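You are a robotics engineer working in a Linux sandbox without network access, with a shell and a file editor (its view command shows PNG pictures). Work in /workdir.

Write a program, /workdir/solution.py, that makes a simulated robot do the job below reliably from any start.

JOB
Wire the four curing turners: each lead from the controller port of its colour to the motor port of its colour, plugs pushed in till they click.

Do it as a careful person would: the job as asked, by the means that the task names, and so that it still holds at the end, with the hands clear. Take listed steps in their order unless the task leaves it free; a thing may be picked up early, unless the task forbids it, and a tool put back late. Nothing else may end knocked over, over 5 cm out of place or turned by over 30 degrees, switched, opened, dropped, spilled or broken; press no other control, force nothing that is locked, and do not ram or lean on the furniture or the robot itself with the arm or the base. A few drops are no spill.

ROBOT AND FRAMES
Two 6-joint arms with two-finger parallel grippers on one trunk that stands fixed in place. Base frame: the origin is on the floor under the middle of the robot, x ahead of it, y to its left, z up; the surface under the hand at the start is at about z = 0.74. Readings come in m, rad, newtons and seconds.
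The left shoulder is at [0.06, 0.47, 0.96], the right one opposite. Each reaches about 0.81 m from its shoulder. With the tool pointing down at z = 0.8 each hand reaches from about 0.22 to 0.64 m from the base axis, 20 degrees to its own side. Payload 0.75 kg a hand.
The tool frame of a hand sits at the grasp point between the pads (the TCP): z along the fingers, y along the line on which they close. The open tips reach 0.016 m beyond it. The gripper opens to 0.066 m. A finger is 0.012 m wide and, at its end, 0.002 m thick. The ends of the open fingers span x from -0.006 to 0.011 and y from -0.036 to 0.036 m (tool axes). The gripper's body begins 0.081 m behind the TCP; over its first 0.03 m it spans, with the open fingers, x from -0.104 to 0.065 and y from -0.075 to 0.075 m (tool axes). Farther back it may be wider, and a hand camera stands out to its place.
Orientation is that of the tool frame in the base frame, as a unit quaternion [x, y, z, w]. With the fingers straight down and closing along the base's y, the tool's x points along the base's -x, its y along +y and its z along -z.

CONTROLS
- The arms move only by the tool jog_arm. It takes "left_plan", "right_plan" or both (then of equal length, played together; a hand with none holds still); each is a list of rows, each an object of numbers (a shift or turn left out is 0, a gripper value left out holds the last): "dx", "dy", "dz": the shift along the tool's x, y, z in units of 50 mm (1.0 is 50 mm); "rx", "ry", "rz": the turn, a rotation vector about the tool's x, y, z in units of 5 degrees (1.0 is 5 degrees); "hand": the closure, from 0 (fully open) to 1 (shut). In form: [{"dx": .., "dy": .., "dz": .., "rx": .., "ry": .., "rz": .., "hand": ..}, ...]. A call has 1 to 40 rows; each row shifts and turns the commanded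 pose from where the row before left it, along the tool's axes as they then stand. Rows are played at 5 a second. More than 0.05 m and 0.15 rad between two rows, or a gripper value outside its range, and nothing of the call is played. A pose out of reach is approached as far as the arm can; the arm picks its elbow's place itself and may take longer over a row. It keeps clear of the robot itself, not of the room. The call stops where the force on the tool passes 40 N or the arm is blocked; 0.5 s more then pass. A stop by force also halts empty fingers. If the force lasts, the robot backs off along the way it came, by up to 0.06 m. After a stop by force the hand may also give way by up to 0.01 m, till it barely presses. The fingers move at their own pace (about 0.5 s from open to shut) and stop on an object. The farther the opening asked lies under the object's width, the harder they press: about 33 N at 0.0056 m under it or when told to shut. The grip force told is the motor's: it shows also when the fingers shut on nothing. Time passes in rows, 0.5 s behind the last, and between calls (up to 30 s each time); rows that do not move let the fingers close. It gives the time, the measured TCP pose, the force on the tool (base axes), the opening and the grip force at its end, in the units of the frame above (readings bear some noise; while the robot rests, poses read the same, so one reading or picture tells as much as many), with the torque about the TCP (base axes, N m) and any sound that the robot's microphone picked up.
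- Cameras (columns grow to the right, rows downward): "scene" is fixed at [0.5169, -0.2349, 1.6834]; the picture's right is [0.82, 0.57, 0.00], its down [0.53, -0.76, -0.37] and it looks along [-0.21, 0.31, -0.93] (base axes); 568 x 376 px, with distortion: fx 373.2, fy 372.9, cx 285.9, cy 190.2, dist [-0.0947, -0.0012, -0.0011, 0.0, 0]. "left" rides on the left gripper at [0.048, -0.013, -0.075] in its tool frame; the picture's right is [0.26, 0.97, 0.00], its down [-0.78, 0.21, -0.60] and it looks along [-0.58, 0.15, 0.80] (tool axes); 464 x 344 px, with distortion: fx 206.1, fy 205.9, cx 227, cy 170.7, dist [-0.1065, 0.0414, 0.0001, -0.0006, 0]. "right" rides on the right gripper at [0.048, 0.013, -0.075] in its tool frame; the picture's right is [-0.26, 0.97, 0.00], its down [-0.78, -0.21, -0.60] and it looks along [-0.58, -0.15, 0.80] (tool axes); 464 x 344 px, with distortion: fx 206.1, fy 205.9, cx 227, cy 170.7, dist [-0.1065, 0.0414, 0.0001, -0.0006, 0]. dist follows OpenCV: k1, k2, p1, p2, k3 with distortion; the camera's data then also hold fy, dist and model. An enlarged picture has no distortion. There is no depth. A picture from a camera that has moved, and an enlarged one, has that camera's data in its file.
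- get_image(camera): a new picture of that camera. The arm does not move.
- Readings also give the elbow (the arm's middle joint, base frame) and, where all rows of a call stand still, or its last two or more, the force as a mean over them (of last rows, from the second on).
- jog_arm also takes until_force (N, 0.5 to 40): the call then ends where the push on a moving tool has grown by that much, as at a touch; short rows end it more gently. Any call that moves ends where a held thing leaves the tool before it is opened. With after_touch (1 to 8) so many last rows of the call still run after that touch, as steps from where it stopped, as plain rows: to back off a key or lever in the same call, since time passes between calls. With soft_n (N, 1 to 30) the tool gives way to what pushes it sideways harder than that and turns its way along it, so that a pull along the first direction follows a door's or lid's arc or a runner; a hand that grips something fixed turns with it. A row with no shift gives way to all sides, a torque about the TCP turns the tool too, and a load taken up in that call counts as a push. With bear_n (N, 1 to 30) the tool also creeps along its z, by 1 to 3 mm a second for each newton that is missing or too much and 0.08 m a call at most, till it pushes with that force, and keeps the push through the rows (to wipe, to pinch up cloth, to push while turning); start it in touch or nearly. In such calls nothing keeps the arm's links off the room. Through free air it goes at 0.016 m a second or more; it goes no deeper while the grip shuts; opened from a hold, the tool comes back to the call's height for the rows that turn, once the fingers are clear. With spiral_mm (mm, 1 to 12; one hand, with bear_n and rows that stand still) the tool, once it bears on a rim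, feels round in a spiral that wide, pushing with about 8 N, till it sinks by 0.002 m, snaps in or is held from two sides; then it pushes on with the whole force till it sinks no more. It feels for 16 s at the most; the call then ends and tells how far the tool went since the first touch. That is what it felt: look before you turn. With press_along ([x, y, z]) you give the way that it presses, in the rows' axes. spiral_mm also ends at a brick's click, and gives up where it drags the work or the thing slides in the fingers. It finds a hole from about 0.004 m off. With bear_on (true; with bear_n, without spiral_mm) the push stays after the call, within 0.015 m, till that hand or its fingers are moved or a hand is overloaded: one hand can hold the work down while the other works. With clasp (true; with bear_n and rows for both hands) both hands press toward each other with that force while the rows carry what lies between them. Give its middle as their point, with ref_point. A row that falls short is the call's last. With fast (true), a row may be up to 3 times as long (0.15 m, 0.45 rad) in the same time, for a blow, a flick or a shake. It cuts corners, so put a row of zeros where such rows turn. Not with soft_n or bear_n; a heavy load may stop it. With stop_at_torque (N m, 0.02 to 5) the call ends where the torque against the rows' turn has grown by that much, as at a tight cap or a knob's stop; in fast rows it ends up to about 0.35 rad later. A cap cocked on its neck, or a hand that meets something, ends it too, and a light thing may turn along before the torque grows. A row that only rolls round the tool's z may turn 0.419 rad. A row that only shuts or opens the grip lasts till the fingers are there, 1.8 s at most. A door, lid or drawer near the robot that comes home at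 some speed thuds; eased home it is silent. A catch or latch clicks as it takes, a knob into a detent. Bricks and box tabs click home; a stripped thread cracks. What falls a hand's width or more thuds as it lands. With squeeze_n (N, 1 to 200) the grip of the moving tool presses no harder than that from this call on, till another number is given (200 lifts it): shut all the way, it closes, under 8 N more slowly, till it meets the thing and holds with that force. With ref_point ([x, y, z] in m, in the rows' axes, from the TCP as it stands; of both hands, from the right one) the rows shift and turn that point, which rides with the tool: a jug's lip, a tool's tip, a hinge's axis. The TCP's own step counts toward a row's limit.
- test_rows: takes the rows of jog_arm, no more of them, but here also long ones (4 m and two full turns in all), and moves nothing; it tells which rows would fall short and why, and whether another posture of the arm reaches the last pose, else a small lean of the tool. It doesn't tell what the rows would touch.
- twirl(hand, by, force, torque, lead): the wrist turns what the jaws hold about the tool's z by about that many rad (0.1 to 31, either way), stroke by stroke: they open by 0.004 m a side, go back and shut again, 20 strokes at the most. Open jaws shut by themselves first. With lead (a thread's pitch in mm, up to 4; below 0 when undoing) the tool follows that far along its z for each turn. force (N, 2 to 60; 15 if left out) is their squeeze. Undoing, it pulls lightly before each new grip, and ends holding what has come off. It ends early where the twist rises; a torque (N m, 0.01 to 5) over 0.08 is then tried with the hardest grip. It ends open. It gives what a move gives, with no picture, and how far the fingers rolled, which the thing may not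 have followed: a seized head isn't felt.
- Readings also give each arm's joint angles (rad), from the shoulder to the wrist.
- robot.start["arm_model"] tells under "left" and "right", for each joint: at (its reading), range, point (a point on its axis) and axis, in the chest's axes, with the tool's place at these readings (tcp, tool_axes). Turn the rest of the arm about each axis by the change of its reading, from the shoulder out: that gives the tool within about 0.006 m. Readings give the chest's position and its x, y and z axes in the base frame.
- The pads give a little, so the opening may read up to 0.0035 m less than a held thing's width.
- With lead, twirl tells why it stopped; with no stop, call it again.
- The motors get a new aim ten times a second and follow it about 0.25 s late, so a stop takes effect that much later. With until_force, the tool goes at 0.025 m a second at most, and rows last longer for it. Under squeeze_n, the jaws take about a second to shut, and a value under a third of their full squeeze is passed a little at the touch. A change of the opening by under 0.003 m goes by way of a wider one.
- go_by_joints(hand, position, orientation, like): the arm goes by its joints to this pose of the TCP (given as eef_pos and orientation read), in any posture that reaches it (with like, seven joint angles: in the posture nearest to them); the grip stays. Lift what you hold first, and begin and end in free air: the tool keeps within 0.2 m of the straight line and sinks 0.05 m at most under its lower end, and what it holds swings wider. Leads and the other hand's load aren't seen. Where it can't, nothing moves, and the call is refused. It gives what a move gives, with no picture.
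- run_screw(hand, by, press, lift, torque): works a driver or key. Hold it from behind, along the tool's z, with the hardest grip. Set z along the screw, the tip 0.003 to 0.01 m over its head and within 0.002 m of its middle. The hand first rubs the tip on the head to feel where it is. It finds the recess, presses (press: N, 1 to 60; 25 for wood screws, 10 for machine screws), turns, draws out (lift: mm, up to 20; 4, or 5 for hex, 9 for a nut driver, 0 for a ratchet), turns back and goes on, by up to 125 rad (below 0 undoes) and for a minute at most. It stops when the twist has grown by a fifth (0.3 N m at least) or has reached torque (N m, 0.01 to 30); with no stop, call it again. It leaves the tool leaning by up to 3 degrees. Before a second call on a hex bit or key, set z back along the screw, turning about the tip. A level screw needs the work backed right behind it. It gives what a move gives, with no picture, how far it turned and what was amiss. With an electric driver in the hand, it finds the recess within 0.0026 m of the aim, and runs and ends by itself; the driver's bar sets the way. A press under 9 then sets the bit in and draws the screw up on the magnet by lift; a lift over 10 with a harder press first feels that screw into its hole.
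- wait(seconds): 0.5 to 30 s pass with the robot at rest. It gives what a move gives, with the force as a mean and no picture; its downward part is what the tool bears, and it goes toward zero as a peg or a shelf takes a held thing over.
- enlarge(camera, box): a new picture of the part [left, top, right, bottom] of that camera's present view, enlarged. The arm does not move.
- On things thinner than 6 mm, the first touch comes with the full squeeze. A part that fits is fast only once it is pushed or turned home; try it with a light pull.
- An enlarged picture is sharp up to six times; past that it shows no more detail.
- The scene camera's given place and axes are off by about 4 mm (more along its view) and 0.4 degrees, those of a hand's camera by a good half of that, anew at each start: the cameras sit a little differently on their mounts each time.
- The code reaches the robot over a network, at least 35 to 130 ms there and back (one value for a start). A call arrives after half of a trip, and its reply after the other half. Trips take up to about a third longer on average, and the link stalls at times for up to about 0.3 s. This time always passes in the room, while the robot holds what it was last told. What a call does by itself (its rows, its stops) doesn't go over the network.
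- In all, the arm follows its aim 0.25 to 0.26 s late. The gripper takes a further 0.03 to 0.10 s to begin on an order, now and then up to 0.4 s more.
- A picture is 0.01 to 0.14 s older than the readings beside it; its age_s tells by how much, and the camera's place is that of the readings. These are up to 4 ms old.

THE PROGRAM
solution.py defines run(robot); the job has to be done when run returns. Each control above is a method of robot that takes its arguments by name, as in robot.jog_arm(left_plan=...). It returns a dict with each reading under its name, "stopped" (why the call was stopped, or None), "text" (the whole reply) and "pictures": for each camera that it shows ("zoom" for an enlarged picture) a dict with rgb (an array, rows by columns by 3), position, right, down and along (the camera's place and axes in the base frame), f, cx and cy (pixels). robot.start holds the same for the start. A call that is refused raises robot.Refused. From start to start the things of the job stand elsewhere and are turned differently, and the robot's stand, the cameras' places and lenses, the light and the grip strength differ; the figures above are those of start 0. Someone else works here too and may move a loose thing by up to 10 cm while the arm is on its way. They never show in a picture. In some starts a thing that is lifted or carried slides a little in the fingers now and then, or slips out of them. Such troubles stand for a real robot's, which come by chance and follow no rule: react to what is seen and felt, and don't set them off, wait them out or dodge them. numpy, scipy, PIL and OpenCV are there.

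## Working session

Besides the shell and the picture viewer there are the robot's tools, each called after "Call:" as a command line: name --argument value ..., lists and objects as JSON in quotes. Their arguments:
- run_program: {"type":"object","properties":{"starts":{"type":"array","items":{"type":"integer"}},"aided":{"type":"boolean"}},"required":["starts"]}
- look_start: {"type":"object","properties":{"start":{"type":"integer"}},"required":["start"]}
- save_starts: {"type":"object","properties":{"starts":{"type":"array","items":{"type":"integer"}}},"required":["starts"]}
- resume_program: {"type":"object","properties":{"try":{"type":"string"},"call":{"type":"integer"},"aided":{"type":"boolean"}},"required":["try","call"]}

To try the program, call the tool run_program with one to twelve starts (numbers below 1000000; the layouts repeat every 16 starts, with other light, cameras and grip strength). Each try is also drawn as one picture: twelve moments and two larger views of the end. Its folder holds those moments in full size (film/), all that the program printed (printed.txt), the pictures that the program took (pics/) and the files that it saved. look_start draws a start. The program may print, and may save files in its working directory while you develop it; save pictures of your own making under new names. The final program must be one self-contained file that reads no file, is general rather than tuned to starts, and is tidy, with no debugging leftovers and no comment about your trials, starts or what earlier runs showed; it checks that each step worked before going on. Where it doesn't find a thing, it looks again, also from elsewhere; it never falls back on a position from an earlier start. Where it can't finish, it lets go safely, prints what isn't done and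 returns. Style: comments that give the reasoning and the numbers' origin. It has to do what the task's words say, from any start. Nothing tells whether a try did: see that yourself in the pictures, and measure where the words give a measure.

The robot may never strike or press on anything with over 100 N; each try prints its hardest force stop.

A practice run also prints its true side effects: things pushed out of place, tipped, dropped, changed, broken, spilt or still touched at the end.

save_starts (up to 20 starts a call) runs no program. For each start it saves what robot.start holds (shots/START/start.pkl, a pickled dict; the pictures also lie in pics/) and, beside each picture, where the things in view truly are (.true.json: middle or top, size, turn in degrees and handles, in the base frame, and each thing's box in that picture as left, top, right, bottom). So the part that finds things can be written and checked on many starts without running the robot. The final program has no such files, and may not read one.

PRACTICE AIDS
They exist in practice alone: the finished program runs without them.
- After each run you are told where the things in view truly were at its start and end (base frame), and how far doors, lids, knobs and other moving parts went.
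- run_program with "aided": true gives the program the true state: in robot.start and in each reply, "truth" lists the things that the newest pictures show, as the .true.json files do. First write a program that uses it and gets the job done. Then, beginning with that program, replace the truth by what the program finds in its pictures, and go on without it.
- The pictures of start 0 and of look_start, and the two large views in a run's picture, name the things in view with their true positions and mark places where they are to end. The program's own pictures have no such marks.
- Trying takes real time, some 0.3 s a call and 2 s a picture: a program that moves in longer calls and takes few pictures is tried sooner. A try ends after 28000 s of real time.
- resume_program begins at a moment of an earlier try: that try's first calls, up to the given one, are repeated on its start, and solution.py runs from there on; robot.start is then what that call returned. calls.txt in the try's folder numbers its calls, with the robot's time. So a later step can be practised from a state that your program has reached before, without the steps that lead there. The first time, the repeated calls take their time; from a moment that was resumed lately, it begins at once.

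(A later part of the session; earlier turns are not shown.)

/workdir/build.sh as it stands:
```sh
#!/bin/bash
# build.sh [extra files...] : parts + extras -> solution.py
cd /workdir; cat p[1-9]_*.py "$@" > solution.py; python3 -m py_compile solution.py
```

```bash
cd /workdir && cat p5_hands.py
```

```text
# ---------------------------------------------------------------- taking hold

# Leaning, the hand keeps its body off the rig and its wrist nearer to the shoulder.
LEAN = 22 * DEG
# The arm is straight at 0.605 m from shoulder to wrist, and steers the worse the nearer it comes to that.
EASY_STRETCH, FULL_STRETCH = 0.55, 0.585
RIG_TOP = 0.84
CARRY_Z = 0.88
LANE_DEPTH = 0.15
# The hand's cross-sections in the tool's frame, as (z, least x, greatest x, half the width), with the fingers
# 28 mm apart: the body, the rack the fingers run on, their middle and their tips.
HAND = np.array([[-0.11, -0.104, 0.065, 0.075], [-0.081, -0.03, 0.03, 0.075],
                 [-0.04, -0.015, 0.02, 0.04], [0.016, -0.006, 0.011, 0.016]])
HAND_CORNERS = np.array([[x, side * y, z] for z, *xs, y in HAND for x in xs for side in (-1, 1)]
                        + [[x, side * 0.035, -0.081] for x in (-0.104, 0.065) for side in (-1, 1)])
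# 'spot' lies under the TCP, 'cable' is how far behind the plug its cable is pinched (0 for a hold on the body).
Grasp = namedtuple('Grasp', 'cost spot roll opening cable')


def on_table(spot, roll=0.0, opening=0.0, lean=LEAN):
    """The tool's pose over a spot with its lowest fingertip on the table."""
    tool = tool_pose([*spot[:2, 3], 0], heading_of(spot), lean, roll)
    tips = [[x, y, 0.016] for x in (-0.006, 0.011) for y in (-opening / 2, opening / 2)]
    tool[2, 3] = TABLE_Z - carry(tool, tips)[:, 2].min()
    return tool


# How a plug is meant to sit in the hand, in the tool's frame.
USUAL_HOLD = np.linalg.inv(on_table(frame([-4 * MM, 0, 0]))) @ frame([0, 0, LYING_Z])


def pitch_in_hand(held):
    """How far the plug's nose is tipped down from the usual."""
    return -np.arcsin(held[:3, 0] @ USUAL_HOLD[:3, 2])


def fit_to_push(held):
    """Whether the pads have enough of the plug's body, and their tips will stay off the port's face."""
    fingertip, pad = carry(np.linalg.inv(held), [[-0.006, 0, 0.016], [0.002, 0, 0.01]])
    return (held[:3, 0] @ USUAL_HOLD[:3, 0] > np.cos(16 * DEG) and fingertip[0] < BODY[0] / 2 - 1.5 * MM
            and pad[0] > -BODY[0] / 2 + 3 * MM and fingertip[2] < 2 * MM)


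def knocks_plug(tool, rig):
    """Whether the hand, coming straight down to this pose, meets a plug that is home."""
    cores = [carry(rig.seat(name), [x, 0, -rise]) for name in rig.filled for x in (0.006, -0.006, -0.016)
             for rise in (0, 0.015, 0.03)]
    x, y, z = carry(np.linalg.inv(tool), np.reshape(cores, (-1, 3))).T
    least, greatest, half = (np.interp(z, HAND[:, 0], column) for column in HAND[:, 1:].T)
    # Half a plug's width and 4 mm for the arm's error.
    margin = 11.5 * MM
    return np.any((z < 0.016 + margin) & (x > least - margin) & (x < greatest + margin) & (np.abs(y) < half + margin))


def strain(arm, tool, rig):
    """The cost of a pose for this arm: nothing if it is easy, endless if it is out of reach or touches the rig."""
    stretch = arm.stretch(tool)
    if stretch > FULL_STRETCH or abs(arm.twist(tool)) > 155 * DEG:
        return np.inf
    corners = carry(tool, HAND_CORNERS)
    # The robot's deck ends at x = 0.15.
    if (corners[:, 0].min() < 0.17 or np.any((rig.clearance(corners) < 12 * MM) & (corners[:, 2] < RIG_TOP + 5 * MM))
            or knocks_plug(tool, rig)):
        return np.inf
    return 0.5 * max(0, stretch - EASY_STRETCH) / (FULL_STRETCH - EASY_STRETCH)


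def holds(plug, chart):
    """Places for the fingers round a plug or its cable, each with the cost of what lies in their way."""
    foreign = np.max([layer for colour, layer in chart.cables.items() if colour != plug.colour], axis=0)
    # The leaning fingers cover about 10 mm to either side of the TCP, and 6 mm outward from the pads.
    span = (-10 * MM, 10 * MM)
    for along, opening in product((-4, 1, -9, 10, -16) if plug.share else (), (28 * MM, 22 * MM)):
        spot = flat(plug.pose) @ frame([along * MM, 0, 0])
        flanks = (9.5 * MM, opening / 2 + 6 * MM)
        cost = (chart.area(chart.solid, spot, span, flanks) / 8 + chart.area(foreign, spot, span, (0, 6 * MM)) / 10
                + chart.area(chart.any_cable, spot, span, flanks) / 250
                + 0.01 * abs(along + 4) + 0.3 * (opening < 25 * MM))
        # Only a hold near the middle is fit for pushing; any other costs a further move.
        yield Grasp(cost + 2 * (not -10 < along < 2), spot, 0.0, opening, 0.0)
    for cable, spot in chart.follow(plug, 0.14)[2::2]:
        opening = 16 * MM
        cost = (chart.area(chart.solid, spot, span, (0, opening / 2 + 6 * MM)) / 8
                + chart.area(foreign, spot, span, (0, opening / 2 + 3 * MM)) / 15
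                + chart.area(chart.cables[plug.colour], spot, span, (6 * MM, opening / 2 + 3 * MM)) / 30)
        # The farther from the plug, the less it is known where the plug will come to lie.
        yield Grasp(cost + 3.5 + 12 * cable, spot @ frame([-3 * MM, 0, 0]), 0.0, opening, cable)


def best_grasp(arm, plug, chart, misses):
    """This arm's cheapest grasp of a plug, or None; the places of earlier misses are shunned."""
    best = None
    for hold in holds(plug, chart):
        missed = sum(np.linalg.norm((miss - hold.spot)[:2, 3]) < 16 * MM for miss in misses)
        for turn, roll in product((0, np.pi), np.array([0, 12, -12]) * DEG):
            cost = hold.cost + 2 * missed + 0.6 * bool(roll) + bool(turn) * (0.5 if hold.cable else 2.5)
            if best and cost > best.cost:
                continue
            spot = hold.spot @ level([0, 0, 0], turn)
            cost += strain(arm, on_table(spot, roll, hold.opening), chart.rig)
            if cost < (best.cost if best else np.inf):
                best = hold._replace(cost=cost, spot=spot, roll=roll)
    return best


def raised(pose, height):
    return frame([0, 0, height]) @ pose


def at_height(pose, z):
    return raised(pose, z - pose[2, 3])


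def hover(arm, tool, point, width):
    """Go to where the camera has a point in clear view, with the hand turned as in this pose."""
    # From 0.1 m up the camera sees the 0.12 m of table ahead of the fingers.
    pose = frame([*point[:2], tool[2, 3] + 0.10] + 0.055 * unit(tool[:3, 0] * [1, 1, 0]), tool[:3, :3])
    way = [raised(pose, 0.04), pose] if arm.pose[2, 3] > pose[2, 3] + 0.04 else [pose]
    arm.move(*way, width=width, stride=0.04, rest=2)


def look_closely(arm, plug, grasp, rig, misses):
    """See a plug and its cable from near and choose the grasp anew; returns plug and grasp, or None."""
    for _ in range(2):
        behind = carry(plug.pose, [-0.012, 0, 0])
        hover(arm, on_table(grasp.spot, grasp.roll), (grasp.spot[:3, 3] + behind) / 2, grasp.opening)
        chart = Chart([arm.look_at([behind, carry(plug.pose, [-0.06, 0, 0]), grasp.spot[:3, 3]], 0.05)], rig)
        near = [p for p in chart.plugs if p.colour == plug.colour and distance(p.pose, plug.pose) < 0.035]
        if near:
            plug = min(near, key=lambda p: distance(p.pose, plug.pose))
        elif not plug.share or any(distance(miss, grasp.spot) < 0.02 for miss in misses):
            plug = plug._replace(share=0.0)
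        else:
            print(f'  the {plug.colour} plug is not where it was seen')
            return None
        planned, grasp = grasp, best_grasp(arm, plug, chart, misses)
        if grasp is None:
            print(f'  the {plug.colour} plug is out of reach')
            return None
        # A cable that hangs above the table seems to lie elsewhere, unless the camera looks along it.
        if distance(grasp.spot, planned.spot) < 0.03:
            break
    return plug, grasp


def come_down(arm, goal, height, width):
    """Stop this high over a goal. Friction leaves the first step some millimetres off, so the rest is asked again."""
    top = max(arm.pose[2, 3], goal[2, 3] + height + 0.04)
    arm.move(at_height(arm.pose, top), at_height(goal, top), raised(goal, height + 0.03), rest=0, width=width)
    arm.move(raised(goal, height + 0.012), rest=0)
    for above in (0.004, 0.0):
        arm.creep(raised(goal, height + above), (0, 0, -1))
        if np.linalg.norm((arm.pose - goal)[:2, 3]) < 1.2 * MM:
            break


def feel_down(arm, goal, beyond):
    """Lower the tool till it touches; returns how far above the goal it stopped."""
    for _ in range(3):
        # A joint that turns round can pass for a touch, so a stop too high up is tried again.
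        arm.move(arm.shifted([0, 0, goal[2, 3] - beyond - arm.pose[2, 3]]), stride=0.005, rest=0, until_force=6)
        if arm.pose[2, 3] - goal[2, 3] < 4 * MM:
            break
    return arm.pose[2, 3] - goal[2, 3]


def has_plug(arm):
    """The pads give, so a body reads 13.8 mm across its flats and up to 20 mm across its corners."""
    return 0.0115 < arm.width < 0.0205


def has_cable(arm):
    return 0.001 < arm.width < 0.008


def close_on(arm, goal, opening):
    """Set the fingertips on the table and shut them; tells whether they got down."""
    come_down(arm, goal, 0.02, opening)
    above = feel_down(arm, goal, 8 * MM)
    if above > 8 * MM:
        print(f'  a finger stopped {above / MM:.0f} mm above the table')
        return False
    arm.move(arm.shifted([0, 0, 1.5 * MM]), rest=0)
    arm.grip(0)
    return True


def let_go(arm, opening):
    arm.grip(opening)
    arm.move(arm.shifted([0, 0, 0.07]), rest=0)


def held_plug(view, arm, colour, held):
    """The plug's pose in the hand, without its roll about the barrel, or None if it is unclear."""
    tool, expected = np.linalg.inv(arm.pose), arm.pose @ held

    def hidden(points):
        """The finger on the camera's side hides that flank, but for its rear."""
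        flank = -arm.side * (carry(tool, points)[:, 1] - held[1, 3]) > arm.width / 2 - 2.5 * MM
        return flank & (carry(np.linalg.inv(expected), points)[:, 0] > -12 * MM)

    # A plug that stood on an edge is held across its corners, and the opening tells how far it is rolled.
    roll = np.interp(arm.width, [0.0145, 0.0175, 0.0195], np.array([0, 18, 40]) * DEG)
    guesses = [tipped(expected, pitch, way) for pitch in np.arange(-36, 37, 6) * DEG for way in {roll, -roll}]
    # The pads fix its heading; it can slide between them and tip.
    spread = [0.004] * 3 + [DEG + roll / 3, 6 * DEG, DEG]
    fits = [fit_plug(view, colour, guess, frame(expected[:3, 3], guess[:3, :3]), spread, hidden)
            for guess in match_plug(view, colour, guesses, 7 * MM)[:3]]
    plug, share = max(fits, key=lambda fit: fit[1])
    if share < 0.55:
        return None
    plug = tool @ plug
    if share > 0.7:
        arm.pad_offset += 0.3 * (plug[1, 3] - arm.pad_offset)
    up = unit(np.cross(plug[:3, 0], held[:3, 1]))
    return frame(plug[:3, 3], np.column_stack([plug[:3, 0], np.cross(up, plug[:3, 0]), up]))


def grasp_pose(arm, plug, grasp, lean=LEAN):
    # The plug's own height tells where the table lies in this arm's readings here.
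    rise = np.clip(plug.pose[2, 3] - LYING_Z, -3 * MM, 2 * MM)
    return raised(on_table(grasp.spot, grasp.roll, grasp.opening, lean), rise) @ frame([0, -arm.pad_offset, 0])


def pick(arm, plug, grasp, rig):
    """Take a plug up by its body; returns its pose in the hand, or None with the hand empty and above it."""
    held, lean = None, LEAN
    for last in (False, True):
        if not close_on(arm, grasp_pose(arm, plug, grasp, lean), grasp.opening):
            break
        held = np.linalg.inv(on_table(grasp.spot, lean=lean)) @ flat(plug.pose, LYING_Z)
        held = tipped(frame([0, arm.pad_offset, 0]) @ held, LEAN - lean)
        seen = held_plug(arm.look_at(carry(arm.pose, held[:3, 3]), 0.035), arm, plug.colour, held)
        # Too wide a hold that doesn't show a rolled plug has caught a cable beside it.
        if not has_plug(arm) or (arm.width > 0.0155 and seen is None):
            print(f'  the fingers closed to {arm.width / MM:.1f} mm, not on the {plug.colour} plug')
            break
        held = held if seen is None else seen
        # A twisted cable can hold the plug's nose in the air; the hand then leans to match and grips anew.
        lean -= np.clip(pitch_in_hand(held), -20 * DEG, 20 * DEG) * (held[:3, 0] @ USUAL_HOLD[:3, 0] > 0)
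        if last or abs(lean - LEAN) < 10 * DEG or strain(arm, grasp_pose(arm, plug, grasp, lean), rig) == np.inf:
            # A plug near the faces is drawn out from under the seated ones before it goes up.
            room = rig.clearance(carry(plug.pose, [[TIP, 0, 0], [-REAR, 0, 0]])).min()
            back = rig.row[:3, 0] * min(0, room - 0.05)
            arm.move(arm.shifted(back + [0, 0, 0.006]), at_height(arm.shifted(back), CARRY_Z), rest=0)
            return held
        arm.grip(grasp.opening)
    let_go(arm, grasp.opening)
    return None


def draw_out(arm, plug, grasp, chart):
    """Pinch a cable and draw it over the table till its plug lies in the open."""
    rig, tool = chart.rig, grasp_pose(arm, plug, grasp)
    clutter, away = chart.clutter(plug.colour), unit((grasp.spot - plug.pose)[:3, 3] * [1, 1, 0])

    def cost(shift):
        hand, spot = frame(shift) @ tool, frame(shift) @ flat(plug.pose)
        room = min(rig.clearance(spot[:3, 3]) - 0.09, spot[0, 3] - 0.29, 0.26 - rig.across(spot), 0)
        # A seated partner must not be pulled at; it comes out at 8 N.
        taut = sum(max(0, distance(hand, seat) - (CABLE_LENGTH - 0.04 - grasp.cable)) for seat in rig.seats(plug.colour))
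        return (strain(arm, hand, rig) - 30 * room + 100 * taut + 1.5 * (1 - unit(shift) @ away)
                + chart.area(clutter, spot, (-0.03, 0.03), (0, 0.022)) / 200)

    shift = min((length * level([0, 0, 0], heading)[:3, 0] for length in (0.05, 0.08, 0.11)
                 for heading in np.arange(0, 360, 20) * DEG), key=cost)
    if cost(shift) < np.inf and close_on(arm, tool, grasp.opening) and has_cable(arm):
        arm.move(arm.shifted([0, 0, 0.02]), arm.shifted(shift + [0, 0, 0.02]), arm.shifted(shift + [0, 0, 0.008]),
                 stride=0.012, rest=0)
    else:
        print(f'  no hold on the {plug.colour} cable')
    let_go(arm, grasp.opening)


def travel(arm, rig, goal):
    """Carry the held plug to above a goal. Sideways it goes along a lane, so the trailing plug keeps off the rig."""
    start, goal = at_height(arm.pose, CARRY_Z), at_height(goal, CARRY_Z)
    (start_x, start_y, _), (goal_x, goal_y, _) = rig.local(start[:3, 3]), rig.local(goal[:3, 3])
    way = [start, goal]
    if abs(goal_y - start_y) > 0.08:
        corners = ((start_x, 0.75 * start_y + 0.25 * goal_y), (goal_x, goal_y))
        way[1:1] = [at_height(frame(rig.spot(max(-x, LANE_DEPTH), y)[:3, 3], pose[:3, :3]), CARRY_Z)
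                    for (x, y), pose in zip(corners, way)]
    arm.move(*way, stride=0.02, rest=0)


def laying(spot, held):
    """The tool's pose that lays the held plug on a spot; the hand follows its tilt only in part."""
    pitch = pitch_in_hand(held)
    return spot @ np.linalg.inv(tipped(held, np.clip(pitch, -15 * DEG, 15 * DEG) - pitch))


def put_down(arm, rig, held, spot):
    goal = laying(spot, held)
    travel(arm, rig, goal)
    if has_plug(arm):
        arm.move(raised(goal, 0.025), stride=0.02, rest=0)
        arm.move(raised(goal, 0.015), rest=0)
        feel_down(arm, goal, 6 * MM)
    else:
        print('  it slipped out of the fingers')
    let_go(arm, 0.028)


# ---------------------------------------------------------------- plugging in

def facing(port, held, gap, roll):
    """The tool's pose that puts the held plug's tip this far before a port."""
    return port @ nudge([-TIP - gap, 0, 0, roll, 0, 0]) @ np.linalg.inv(held)


def roll_for(arm, port, held):
    """The least roll about the round barrel that brings a port within easy reach, and the stretch then."""
    for roll in np.arange(0, 25, 3) * DEG * -arm.side:
        stretch = arm.stretch(facing(port, held, -BARREL_LENGTH, roll))
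        if stretch < EASY_STRETCH:
            break
    return roll, stretch


def can_push(arm, port, held):
    return fit_to_push(held) and roll_for(arm, port, held)[1] < FULL_STRETCH


def sight(arm, colour, held, port):
    """Look between the fingers at the held plug and its port; either comes back as None if it is unclear."""
    view = arm.look_at(np.vstack([carry(port, PORT_MARKS), carry(arm.pose @ held, [[-REAR, 0, 0]])]), 0.012)
    seen, label, hole = fit_port(view, colour, port, [0.008] * 3 + [1.5 * DEG] * 3, 0.012)
    return held_plug(view, arm, colour, held), (seen if label > 0.35 and hole > 0.1 else None)


def tip_before(arm, held, port):
    """The held plug's tip in the port's frame."""
    return carry(np.linalg.inv(port) @ arm.pose @ held, [TIP, 0, 0])


def push(arm, port, force, **options):
    """Press along a port's axis; tells whether it clicked."""
    clicks = arm.clicks
    axis = [float(v) for v in arm.pose[:3, :3].T @ port[:3, 0]]
    arm.jog([{'dx': 0.0}] * 3, bear_n=force, press_along=axis, **options)
    return arm.clicks > clicks


def leave_plug(arm):
    arm.grip(0.027)
    arm.move(arm.shifted([0, 0, 0.03]), arm.shifted([-0.02, 0, 0.08]), rest=0)


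def back_off(arm, held, port):
    arm.move(arm.shifted(-(0.015 + max(0, tip_before(arm, held, port)[0])) * port[:3, 0]), stride=0.01, rest=0)


def line_up(arm, colour, held, port, roll):
    """Bring the plug's tip just before the hole, by sight; returns whether it is there, its hold and the port."""
    hole_seen = plug_seen = False
    for gap in (0.036, 0.022, 0.011):
        if gap > 0.02:
            arm.move(facing(port, held, gap, roll))
        else:
            arm.creep(facing(port, held, gap, roll), port[:3, 0], carry(held, [TIP, 0, 0]), rest=1)
        now, seen = sight(arm, colour, held, port)
        held, port = (held if now is None else now), (port if seen is None else seen)
        hole_seen, plug_seen = hole_seen or seen is not None, plug_seen or now is not None
        if not has_plug(arm) or not can_push(arm, port, held):
            return False, held, port
    if not (hole_seen and plug_seen):
        return False, held, port
    # The hole's funnel takes 2 mm of error.
    for gap in (0.007, 0.004, 0.003):
        arm.creep(facing(port, held, gap, roll), port[:3, 0], carry(held, [TIP, 0, 0]))
        tip = tip_before(arm, held, port)
        if tip[0] > -6 * MM and np.linalg.norm(tip[1:]) < 0.8 * MM:
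            break
    return True, held, port


def plug_in(arm, rig, name, held):
    """Push the held plug into a port till it clicks, and let go; returns whether it did, and the last hold."""
    colour, port = name[0], rig.ports[name]
    travel(arm, rig, facing(port, held, 0.05, roll_for(arm, port, held)[0]))
    for attempt in range(3):
        if not has_plug(arm) or not can_push(arm, port, held):
            break
        roll, _ = roll_for(arm, port, held)
        arm.move(facing(port, held, 0.05, roll), rest=0)
        lined_up, held, port = line_up(arm, colour, held, port, roll)
        if not lined_up:
            print(f'  the {colour} plug is not lined up with its hole')
            continue
        clicked = push(arm, port, 14 + 3 * attempt, spiral_mm=4 + attempt)
        tip = tip_before(arm, held, port)
        if not clicked and tip[0] > 4 * MM and np.linalg.norm(tip[1:]) < 4 * MM:
            # The barrel is in the hole but hasn't passed the catch.
            clicked = push(arm, port, 24)
        if clicked:
            leave_plug(arm)
            return True, held
        print(f'  no click from the {colour} plug')
        back_off(arm, held, port)
    arm.move(facing(port, USUAL_HOLD, 0.05, 0), rest=0)
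    return False, held


def inspect(arm, rig, name):
    """Look at a port from near. Returns its pose as seen, and how far its plug stands out from home:
    endless if the hole is empty, None if the picture doesn't tell."""
    colour, seat = name[0], rig.seat(name)
    hover(arm, seat @ np.linalg.inv(USUAL_HOLD), seat[:3, 3], 0.04)
    view = arm.look_at(np.vstack([carry(rig.ports[name], PORT_MARKS), carry(seat, [[-REAR, 0, 0]])]), 0.02)
    spread = [0.004] * 3 + [1.5 * DEG] * 3
    port, label, _ = fit_port(view, colour, rig.ports[name], spread, 0.012, with_hole=False)
    if label < 0.4:
        return rig.ports[name], None
    # In the hole a plug can only slide and roll.
    guesses = [port @ nudge([-BODY[0] / 2 - out, 0, 0, roll, 0, 0])
               for out in np.arange(0, 9, 2) * MM for roll in np.arange(-30, 46, 15) * DEG]
    guess = match_plug(view, colour, guesses, 0)[0]
    plug, share = fit_plug(view, colour, guess, guess, [0.004, 0.0007, 0.0003, 15 * DEG, 3 * DEG, 3 * DEG])
    if share > 0.6:
        return port, -carry(np.linalg.inv(port), plug[:3, 3])[0] - BODY[0] / 2
    return port, np.inf if find_hole(view, port, 2 * MM * view.scale(port[:3, 3]))[1] > 0.2 else None


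def press_home(arm, port, out):
    """Grip a plug that stands out of its port and push; tells whether it clicked. If not, it is drawn out."""
    goal = facing(port, USUAL_HOLD, out - BARREL_LENGTH, roll_for(arm, port, USUAL_HOLD)[0])
    come_down(arm, goal @ frame([0, -arm.pad_offset, 0]), 0, 0.026)
    arm.grip(0)
    if not has_plug(arm):
        leave_plug(arm)
        return False
    if push(arm, port, 22):
        leave_plug(arm)
        return True
    back_off(arm, USUAL_HOLD, port)
    return False
```

```bash
cd /workdir && cat p6_job.py x_dev.py
```

```text
# ---------------------------------------------------------------- the job

# A lead's ends can lie this far apart before its stiff cable pulls hard.
SLACK_SPAN = 0.26
# A wired lead's loop reaches this far from the faces.
LOOP_DEPTH = 0.21
# The whole job takes 13 moves if none goes wrong.
MOST_MOVES = 45
# 'turn' ranks the errands, in the units of a grasp's cost; with no port, the plug is only set aside.
Errand = namedtuple('Errand', 'turn plug port goal')


class Job:
    """Wires the leads from right to left, each into a stretch of table that has been cleared for it.

    A lead wired over a loose plug would trap it. So the leads of the left motors are first drawn aside, to the
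    free table right of the rig, and come back past the finished ones. Each move is chosen from a new look.
    """

    def __init__(self, arms, rig):
        self.arms, self.rig, self.chart = arms, rig, None
        self.order = sorted((colour for colour in COLOURS if len(rig.free_ports(colour)) == 2),
                            key=lambda colour: rig.across(rig.ports[colour, 'controller']))
        self.late = [colour for colour in self.order if rig.across(rig.ports[colour, 'motor']) > 0]
        self.begun, self.misses, self.laid, self.pops = set(), [], [], 0

    def stand_back(self, lean=20 * DEG, aside=0.0):
        """From here the faces lie just clear of the fingers in the pictures, and 0.26 m of table before them."""
        x, y = self.rig.row[0, 3] - 0.335, self.rig.row[1, 3] + aside
        move_both(self.arms, {
            'left': facing_down(self.arms['left'], [x, 0.2 + aside, 1.17], lean, np.arctan2(y - aside - 0.08, 0.5)),
            'right': facing_down(self.arms['right'], [x, y - 0.35, 1.17], lean)})

    def look(self, lean, aside):
        self.stand_back(lean, aside)
        self.chart = Chart([self.arms[name].look([left, 0, left + 230, 172])
                            for name, left in (('left', 112), ('right', 214), ('right', 10))], self.rig)

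    def covers(self, colour, plug):
        """Whether this lead is yet to be wired and would then lie on a plug of another."""
        x, y, _ = self.rig.local(plug.pose[:3, 3])
        ends = [self.rig.across(self.rig.ports[colour, kind]) for kind in ('motor', 'controller')]
        return (colour != plug.colour and bool(self.rig.free_ports(colour)) and -x < LOOP_DEPTH + 0.04
                and min(ends) - 0.05 < y < max(ends) + 0.05)

    def in_the_way(self, plug):
        return (plug.colour in self.late and plug.colour not in self.begun
                and any(self.covers(colour, plug) for colour in self.order if colour not in self.late))

    def to_port(self, turn, plug, port):
        return Errand(turn, plug, port, self.rig.spot(LANE_DEPTH, self.rig.across(self.rig.ports[port])))

    def errands(self):
        """What could be done next. A plug carried past its partner twists the cable, so that ranks 7 later."""
        rig = self.rig
        for number, colour in enumerate(self.order):
            plugs, ports = self.chart.loose(colour), rig.free_ports(colour)
            if any(map(self.in_the_way, plugs)):
                # The lead that is needed last goes first and farthest. Its right plug leads and the other trails.
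                depth = 0.10 - 0.2 * self.late.index(colour)
                led = rig.across(plugs[0].pose) < rig.right_end - 0.25
                if not led:
                    yield Errand(-3 * number, plugs[0], None, rig.spot(depth, rig.right_end - 0.37))
                yield Errand(-3 * number + 7 * (not led), plugs[-1], None, rig.spot(depth, rig.right_end - 0.13))
                continue
            turn = (10 * (number + 1) + 20 * (colour in self.late) - 12 * (len(ports) == 1)
                    + 13 * any(self.covers(colour, plug) for plug in self.chart.plugs))
            if len(plugs) < len(ports):
                ports.sort(key=lambda port: port[1] != 'motor')
            # The right plug goes to the right port; the motor's plug has farther to go and leads the way.
            for plug, port in zip(plugs, ports):
                yield self.to_port(turn + 7 * (len(ports) == 2 and port[1] != 'motor'), plug, port)

    def takers(self, port):
        """The arms that reach this port, or the place for setting aside."""
        return [arm for arm in self.arms.values()
                if (can_push(arm, self.rig.ports[port], USUAL_HOLD) if port else arm.side < 0)]

    def port_cost(self, arm, port):
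        roll, stretch = roll_for(arm, self.rig.ports[port], USUAL_HOLD)
        return abs(roll) + 15 * max(0, stretch - EASY_STRETCH)

    def choose(self):
        """The next errand with its arm and grasp, or None if no plug is to be had."""
        least, best = np.inf, None
        for errand in sorted(self.errands(), key=lambda errand: errand.turn):
            for arm in self.arms.values():
                grasp = errand.turn < least and best_grasp(arm, errand.plug, self.chart, self.misses)
                if not grasp:
                    continue
                cost = errand.turn + grasp.cost
                if arm not in self.takers(errand.port):
                    # It has to pass the plug on by way of the table, and shouldn't do so again and again.
                    cost += 2 + sum(giver is arm and port == errand.port for giver, port, _ in self.laid)
                elif errand.port:
                    cost += self.port_cost(arm, errand.port)
                if cost < least:
                    least, best = cost, (errand, arm, grasp)
        return best

    def spots_toward(self, errand):
        """Places and headings for laying a plug down, as (cost, depth, across, heading)."""
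        rig, plug = self.rig, errand.plug
        seats = rig.seats(plug.colour)
        others = [p.pose for p in self.chart.loose(plug.colour) if distance(p.pose, plug.pose) > 0.02]
        partner = (seats + others + [plug.pose])[0]
        for depth, across in product(np.arange(-0.14, 0.22, 0.015), np.arange(rig.right_end - 0.42, 0.25, 0.015)):
            spot = rig.spot(depth, across)
            if rig.clearance(spot[:3, 3]) < 0.09 or spot[0, 3] < 0.29:
                continue
            cost = 4 * distance(spot, errand.goal) + sum(15 * max(0, distance(spot, s) - SLACK_SPAN) for s in seats)
            cost += sum(port == errand.port and distance(spot, used) < 0.02 for _, port, used in self.laid)
            # The springy cable stays put as a V: the farther apart its plugs, the more they point outward.
            apart = across - rig.across(partner)
            natural = np.sign(apart) * np.clip(5 * (abs(apart) - 0.06), 0, 55 * DEG)
            for heading in np.arange(-150, 151, 25) * DEG:
                yield cost + 0.6 * (heading - natural) ** 2, depth, across, heading

    def best_spot(self, arm, errand, held):
        """A clear spot toward the goal where this arm can lay the plug and one of the takers can pick it up."""
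        rig, chart, takers = self.rig, self.chart, self.takers(errand.port)
        clutter = chart.clutter(errand.plug.colour)
        least, best = np.inf, flat(errand.plug.pose, LYING_Z)
        for cost, *place in sorted(self.spots_toward(errand)):
            if cost > least:
                break
            spot = rig.spot(*place)
            cost += strain(arm, laying(spot, held), rig)
            if cost < least:
                cost += min([strain(taker, laying(spot, USUAL_HOLD), rig) for taker in takers] + [5.0])
            if cost < least:
                cost += (chart.area(clutter, spot, (-0.03, 0.03), (0, 0.022)) / 300
                         + chart.area(chart.solid, spot, (-0.05, 0.04), (0, 0.035)) / 400)
            if cost < least:
                least, best = cost, spot
        return best

    def deliver(self, arm, errand, held):
        """Plug in the held plug or, failing that, lay it down where it can be taken again."""
        rig, port, colour = self.rig, errand.port, errand.plug.colour
        tried = bool(port) and can_push(arm, rig.ports[port], held)
        if tried:
            beyond = laying(rig.spot(0.19, 0.27, 30 * DEG), held)
            if colour in self.late and not rig.seats(colour) and strain(arm, beyond, rig) < np.inf:
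                # Its partner trails 0.3 m behind and has to come clear of the wired loops on the right.
                travel(arm, rig, beyond)
            clicked, held = plug_in(arm, rig, port, held)
            if clicked:
                print(f'  clicked into the {port[1]}')
                rig.filled.add(port)
                return
        if has_plug(arm):
            spot = self.best_spot(arm, errand, held)
            self.laid.append((arm, port, spot))
            put_down(arm, rig, held, spot)
            return
        print(f'  the {colour} plug slipped out of the fingers')
        let_go(arm, 0.028)
        if tried:
            self.check([port])

    def check(self, ports):
        """Look at these ports from near, and see to a plug that has come out or is not quite home."""
        rig = self.rig
        for arm in self.arms.values():
            own = [port for port in ports if arm is min(self.arms.values(), key=lambda a: self.port_cost(a, port))]
            if own:
                self.stand_back()
            for port in sorted(own, key=lambda port: rig.across(rig.ports[port])):
                seen, out = inspect(arm, rig, port)
                # Before the catch, a plug stands out by 5 mm. Where the picture doesn't tell, its click counts.
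                if out is None or (out < 3 * MM if port in rig.filled else out == np.inf):
                    continue
                print(f'the {port[0]} plug is not home in the {port[1]}')
                rig.filled.discard(port)
                if out < np.inf and press_home(arm, seen, out):
                    rig.filled.add(port)
                elif has_plug(arm):
                    self.deliver(arm, self.to_port(0, Plug(port[0], rig.seat(port), 1.0), port), USUAL_HOLD)
        self.pops = sum(arm.pops for arm in self.arms.values())

    def move(self, errand, arm, grasp):
        print(f'{arm.name} hand takes the {errand.plug.colour} plug', 'to the ' + errand.port[1] if errand.port else 'aside')
        seen = look_closely(arm, errand.plug, grasp, self.rig, self.misses)
        if seen is None:
            self.misses.append(grasp.spot)
            return
        plug, grasp = seen
        if errand.port:
            self.begun.add(plug.colour)
        if grasp.cable:
            draw_out(arm, plug, grasp, self.chart)
        elif (held := pick(arm, plug, grasp, self.rig)) is not None:
            self.deliver(arm, errand, held)
            return
        self.misses.append(grasp.spot)

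    def wired(self):
        return not any(map(self.rig.free_ports, self.order))

    def wire(self):
        # Where a look shows nothing to take, the next is from elsewhere: (lean, shift to the left).
        outlooks = [(20 * DEG, 0.0), (8 * DEG, -0.06), (28 * DEG, 0.06)]
        idle = 0
        for _ in range(MOST_MOVES):
            self.look(*outlooks[idle])
            choice = self.choose()
            if choice:
                self.move(*choice)
            idle = 0 if choice else idle + 1
            if self.wired() or sum(arm.pops for arm in self.arms.values()) > self.pops:
                self.check(sorted(self.rig.filled))
            if self.wired() or idle == len(outlooks):
                break
        self.stand_back()


def set_down(arm, rig):
    """Whatever the hand holds goes back on the table."""
    if has_plug(arm) or has_cable(arm):
        put_down(arm, rig, USUAL_HOLD, rig.spot(LANE_DEPTH, rig.across(arm.pose)))


def run(robot):
    arms = {name: Arm(robot, name) for name in SIDE}
    rig = None
    try:
        move_both(arms, {name: parking(arm) for name, arm in arms.items()})
        ports = survey_ports(arms)
        if ports:
            rig = Rig(ports)
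            Job(arms, rig).wire()
    except robot.Refused as refusal:
        print(f'a call was refused: {refusal}')
        for arm in arms.values() if rig else ():
            set_down(arm, rig)
    undone = [f'{colour} {kind}' for colour, kind in product(COLOURS, ('controller', 'motor'))
              if rig is None or (colour, kind) not in rig.filled]
    print('not plugged in: ' + ', '.join(undone) if undone else 'all four leads are wired')


# ======== dev only
import pickle as _pk, time as _time, traceback as _tb
_notes = open('notes.txt', 'w')
def note(*a):
    print(*a, file=_notes, flush=True)
def fmt(T): return f'{T[0,3]*1000:.0f},{T[1,3]*1000:.0f},{T[2,3]*1000:.0f} h{heading_of(T)/DEG:.0f}'
class Log:
    def __init__(s, r):
        s.r = r; s.start = r.start; s.Refused = r.Refused; s.log = [('start', {}, r.start)]; s.npic = 0; s.charts = []; s.truth = r.start.get('truth')
    def __getattr__(s, n):
        def f(**k):
            r = getattr(s.r, n)(**k)
            slim = dict(r)
            if r.get('pictures'):
                s.npic += 1
                slim['pictures'] = {c: {a: b for a, b in p.items() if a != 'rgb'} for c, p in r['pictures'].items()}
            if r.get('truth'): s.truth = r['truth']
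            s.log.append((n, k, slim))
            ex = [l[:110] for l in r['text'].split('\n') if l.startswith(('heard', 'stopped', 'the '))]
            if 'until_force' in k: ex = [l for l in ex if l.startswith('heard')]
            if any(l.startswith('heard') and l != 'heard: snap' for l in ex): _print(len(s.log)-1, [l for l in ex if l.startswith('heard')])
            if ex: note(f'    [{len(s.log)-1}]', ex)
            return r
        return f
    def save(s): _pk.dump(s.log, open('log.pkl', 'wb')); _pk.dump(s.charts, open('charts.pkl', 'wb'))
_R = [None]
def at(): return f'[{len(_R[0].log)-1} p{_R[0].npic}]'
def wrapf(name, after):
    old = globals()[name]
    def f(*a, **k):
        r = old(*a, **k); after(r, *a, **k); return r
    globals()[name] = f
def _tip(arm, held, port):
    rel = between(port, arm.pose @ held @ frame([TIP, 0, 0])); return f'{(rel[:3]*1000).round(1)} {(rel[3:]/DEG).round(0)}'
_last = {}
wrapf('fit_plug', lambda r, *a, **k: (_last.update(fit=r[1]), _last.setdefault('shares', []).append(r[1])))
wrapf('fit_port', lambda r, *a, **k: _last.update(port=r[1:]))
def _sight(r, arm, colour, held, port):
    h, p = (held if r[0] is None else r[0]), (port if r[1] is None else r[1]); _last.update(h=h, p=p)
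    d = between(held, h)
    note('   ', at(), f'sight plug {_last["plug"]:.2f} moved {(d[:3]*1000).round(1)} {d[4]/DEG:.0f} port {_last["port"][0]:.2f} {_last["port"][1]:.2f} moved {(between(port, p)[:3]*1000).round(1)} tip', _tip(arm, h, p))
wrapf('sight', _sight)
wrapf('feel_down', lambda r, arm, goal, b: note('   ', at(), f'feel_down above {r*1000:.1f} off', (between(flat(goal @ level([0,0,0], np.pi)), arm.pose)[:2]*1000).round(1)))
def _hold(h): return None if h is None else f'{(between(USUAL_HOLD, h)[:3]*1000).round(1)} pitch {pitch_in_hand(h)/DEG:.0f} fit {fit_to_push(h)}'
wrapf('pick', lambda r, arm, *a: note('   ', at(), 'pick', _hold(r), 'width', arm.width))
def _hp(r, view, arm, colour, held):
    _last['plug'] = max(_last.pop('shares', [0]))
    if arm.pose[2, 3] < 0.772: note('   ', at(), 'in hand', _hold(r), f'share {_last["plug"]:.2f} width', arm.width)
_hp0 = held_plug
def held_plug(*a):
    _last['shares'] = []; r = _hp0(*a); _hp(r, *a); return r
wrapf('look_closely', lambda r, arm, plug, grasp, *a: note('   ', at(), f'grasp planned {grasp.cost:.1f} cable {grasp.cable} share {plug.share:.2f} at {fmt(plug.pose)} ->', r and f'{r[1].cost:.1f} cable {r[1].cable} open {r[1].opening} roll {r[1].roll/DEG:.0f} at {fmt(r[1].spot)}'))
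wrapf('put_down', lambda r, arm, rig, held, spot: note('   ', at(), 'laid down at', fmt(np.linalg.inv(rig.spot(0, 0)) @ spot)))
wrapf('draw_out', lambda r, arm, plug, grasp, chart: _print(len(_R[0].log)-1, 'drew out', plug.colour, grasp.cable, f'share {plug.share:.2f}'))
wrapf('inspect', lambda r, arm, rig, name: note('   ', at(), 'inspect', arm.name, name, r[1] and round(r[1]*1000, 1), f'label {_last["port"][0]:.2f} plug {_last["fit"]:.2f}'))
wrapf('survey_ports', lambda r, arms: _pk.dump((r, {n: (a.zeros, a.mount) for n, a in arms.items()}), open('cal.pkl', 'wb')))
_jog = Arm.jog
def _jog2(self, rows, **o):
    if 'bear_n' in o and 'h' in _last: note('   ', at(), 'before push', _tip(self, _last['h'], _last['p']), 'stretch', round(self.stretch(self.pose), 3), self.force)
    r = _jog(self, rows, **o)
    if 'bear_n' in o and 'h' in _last: note('   ', at(), 'after push', _tip(self, _last['h'], _last['p']), self.force, self.width)
    return r
Arm.jog = _jog2
_vi = View.__init__
def _vi2(self, picture, gain):
    _vi(self, picture, gain); self.gain = gain
View.__init__ = _vi2
_ci = Chart.__init__
def _ci2(self, views, rig):
    _ci(self, views, rig); row = rig.row
    _R[0].charts.append(dict(call=len(_R[0].log)-1, pic=_R[0].npic, views=[(v.pose, v.f, v.centre, v.gain) for v in views], ports=rig.ports, filled=set(rig.filled),
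        truth=[e[2].get('truth') for e in _R[0].log[-len(views):]]))
    note('   ', at(), 'chart', '; '.join(f'{p.colour[0]} {fmt(np.linalg.inv(rig.spot(0, 0)) @ p.pose)} {p.share:.2f}' for p in self.plugs))
    if len(views) > 1:
        im = np.full(CHART_CELLS + (3,), 255, np.float32)
        for c, bgr in dict(red=(0, 0, 255), yellow=(0, 200, 230), green=(0, 170, 0), blue=(255, 80, 0)).items():
            a = self.cables[c][..., None]; im = im * (1 - a) + a * np.array(bgr)
        im = (im * (1 - 0.35 * self.solid[..., None])).astype(np.uint8)
        for p in self.plugs:
            q = np.int32(cells(carry(p.pose, [[-0.015, 0, 0], [0.025, 0, 0]])))
            cv2.line(im, tuple(map(int, q[0])), tuple(map(int, q[1])), dict(red=(0, 0, 255), yellow=(0, 200, 230), green=(0, 170, 0), blue=(255, 80, 0))[p.colour], 5)
        q = np.int32(cells(carry(row, [[0, 0.29, 0], [0, -0.29, 0], [0.3, -0.29, 0]])))
        cv2.polylines(im, [q], False, (0, 0, 0), 1)
        cv2.line(im, (850, 0), (850, 25), (0, 0, 0), 1)
        c = np.int32(cells(row[:3, 3]))
        cv2.imwrite(f'chart{len(_R[0].log)-1:04d}.png', cv2.copyMakeBorder(im, 200, 200, 200, 200, cv2.BORDER_CONSTANT)[c[1]+200-300:c[1]+200+160, c[0]+200-700:c[0]+200+330][::-1, ::-1])
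Chart.__init__ = _ci2
_print = print
def print(*a, **k):
    if 'file' in k: return _print(*a, **k)
    note(at(), *a)
    if a and not str(a[0]).startswith(('left', 'right', '  clicked', '  laid')): _print(len(_R[0].log)-1, *a)
_run = run
def run(robot):
    np.set_printoptions(suppress=True, linewidth=200)
    _R[0] = Log(robot)
    try:
        _run(_R[0])
    except Exception:
        _print(_tb.format_exc()[-900:])
    finally:
        _R[0].save()
```

```bash
cd /workdir && ./build.sh x_dev.py
```

```text
(no output)
```

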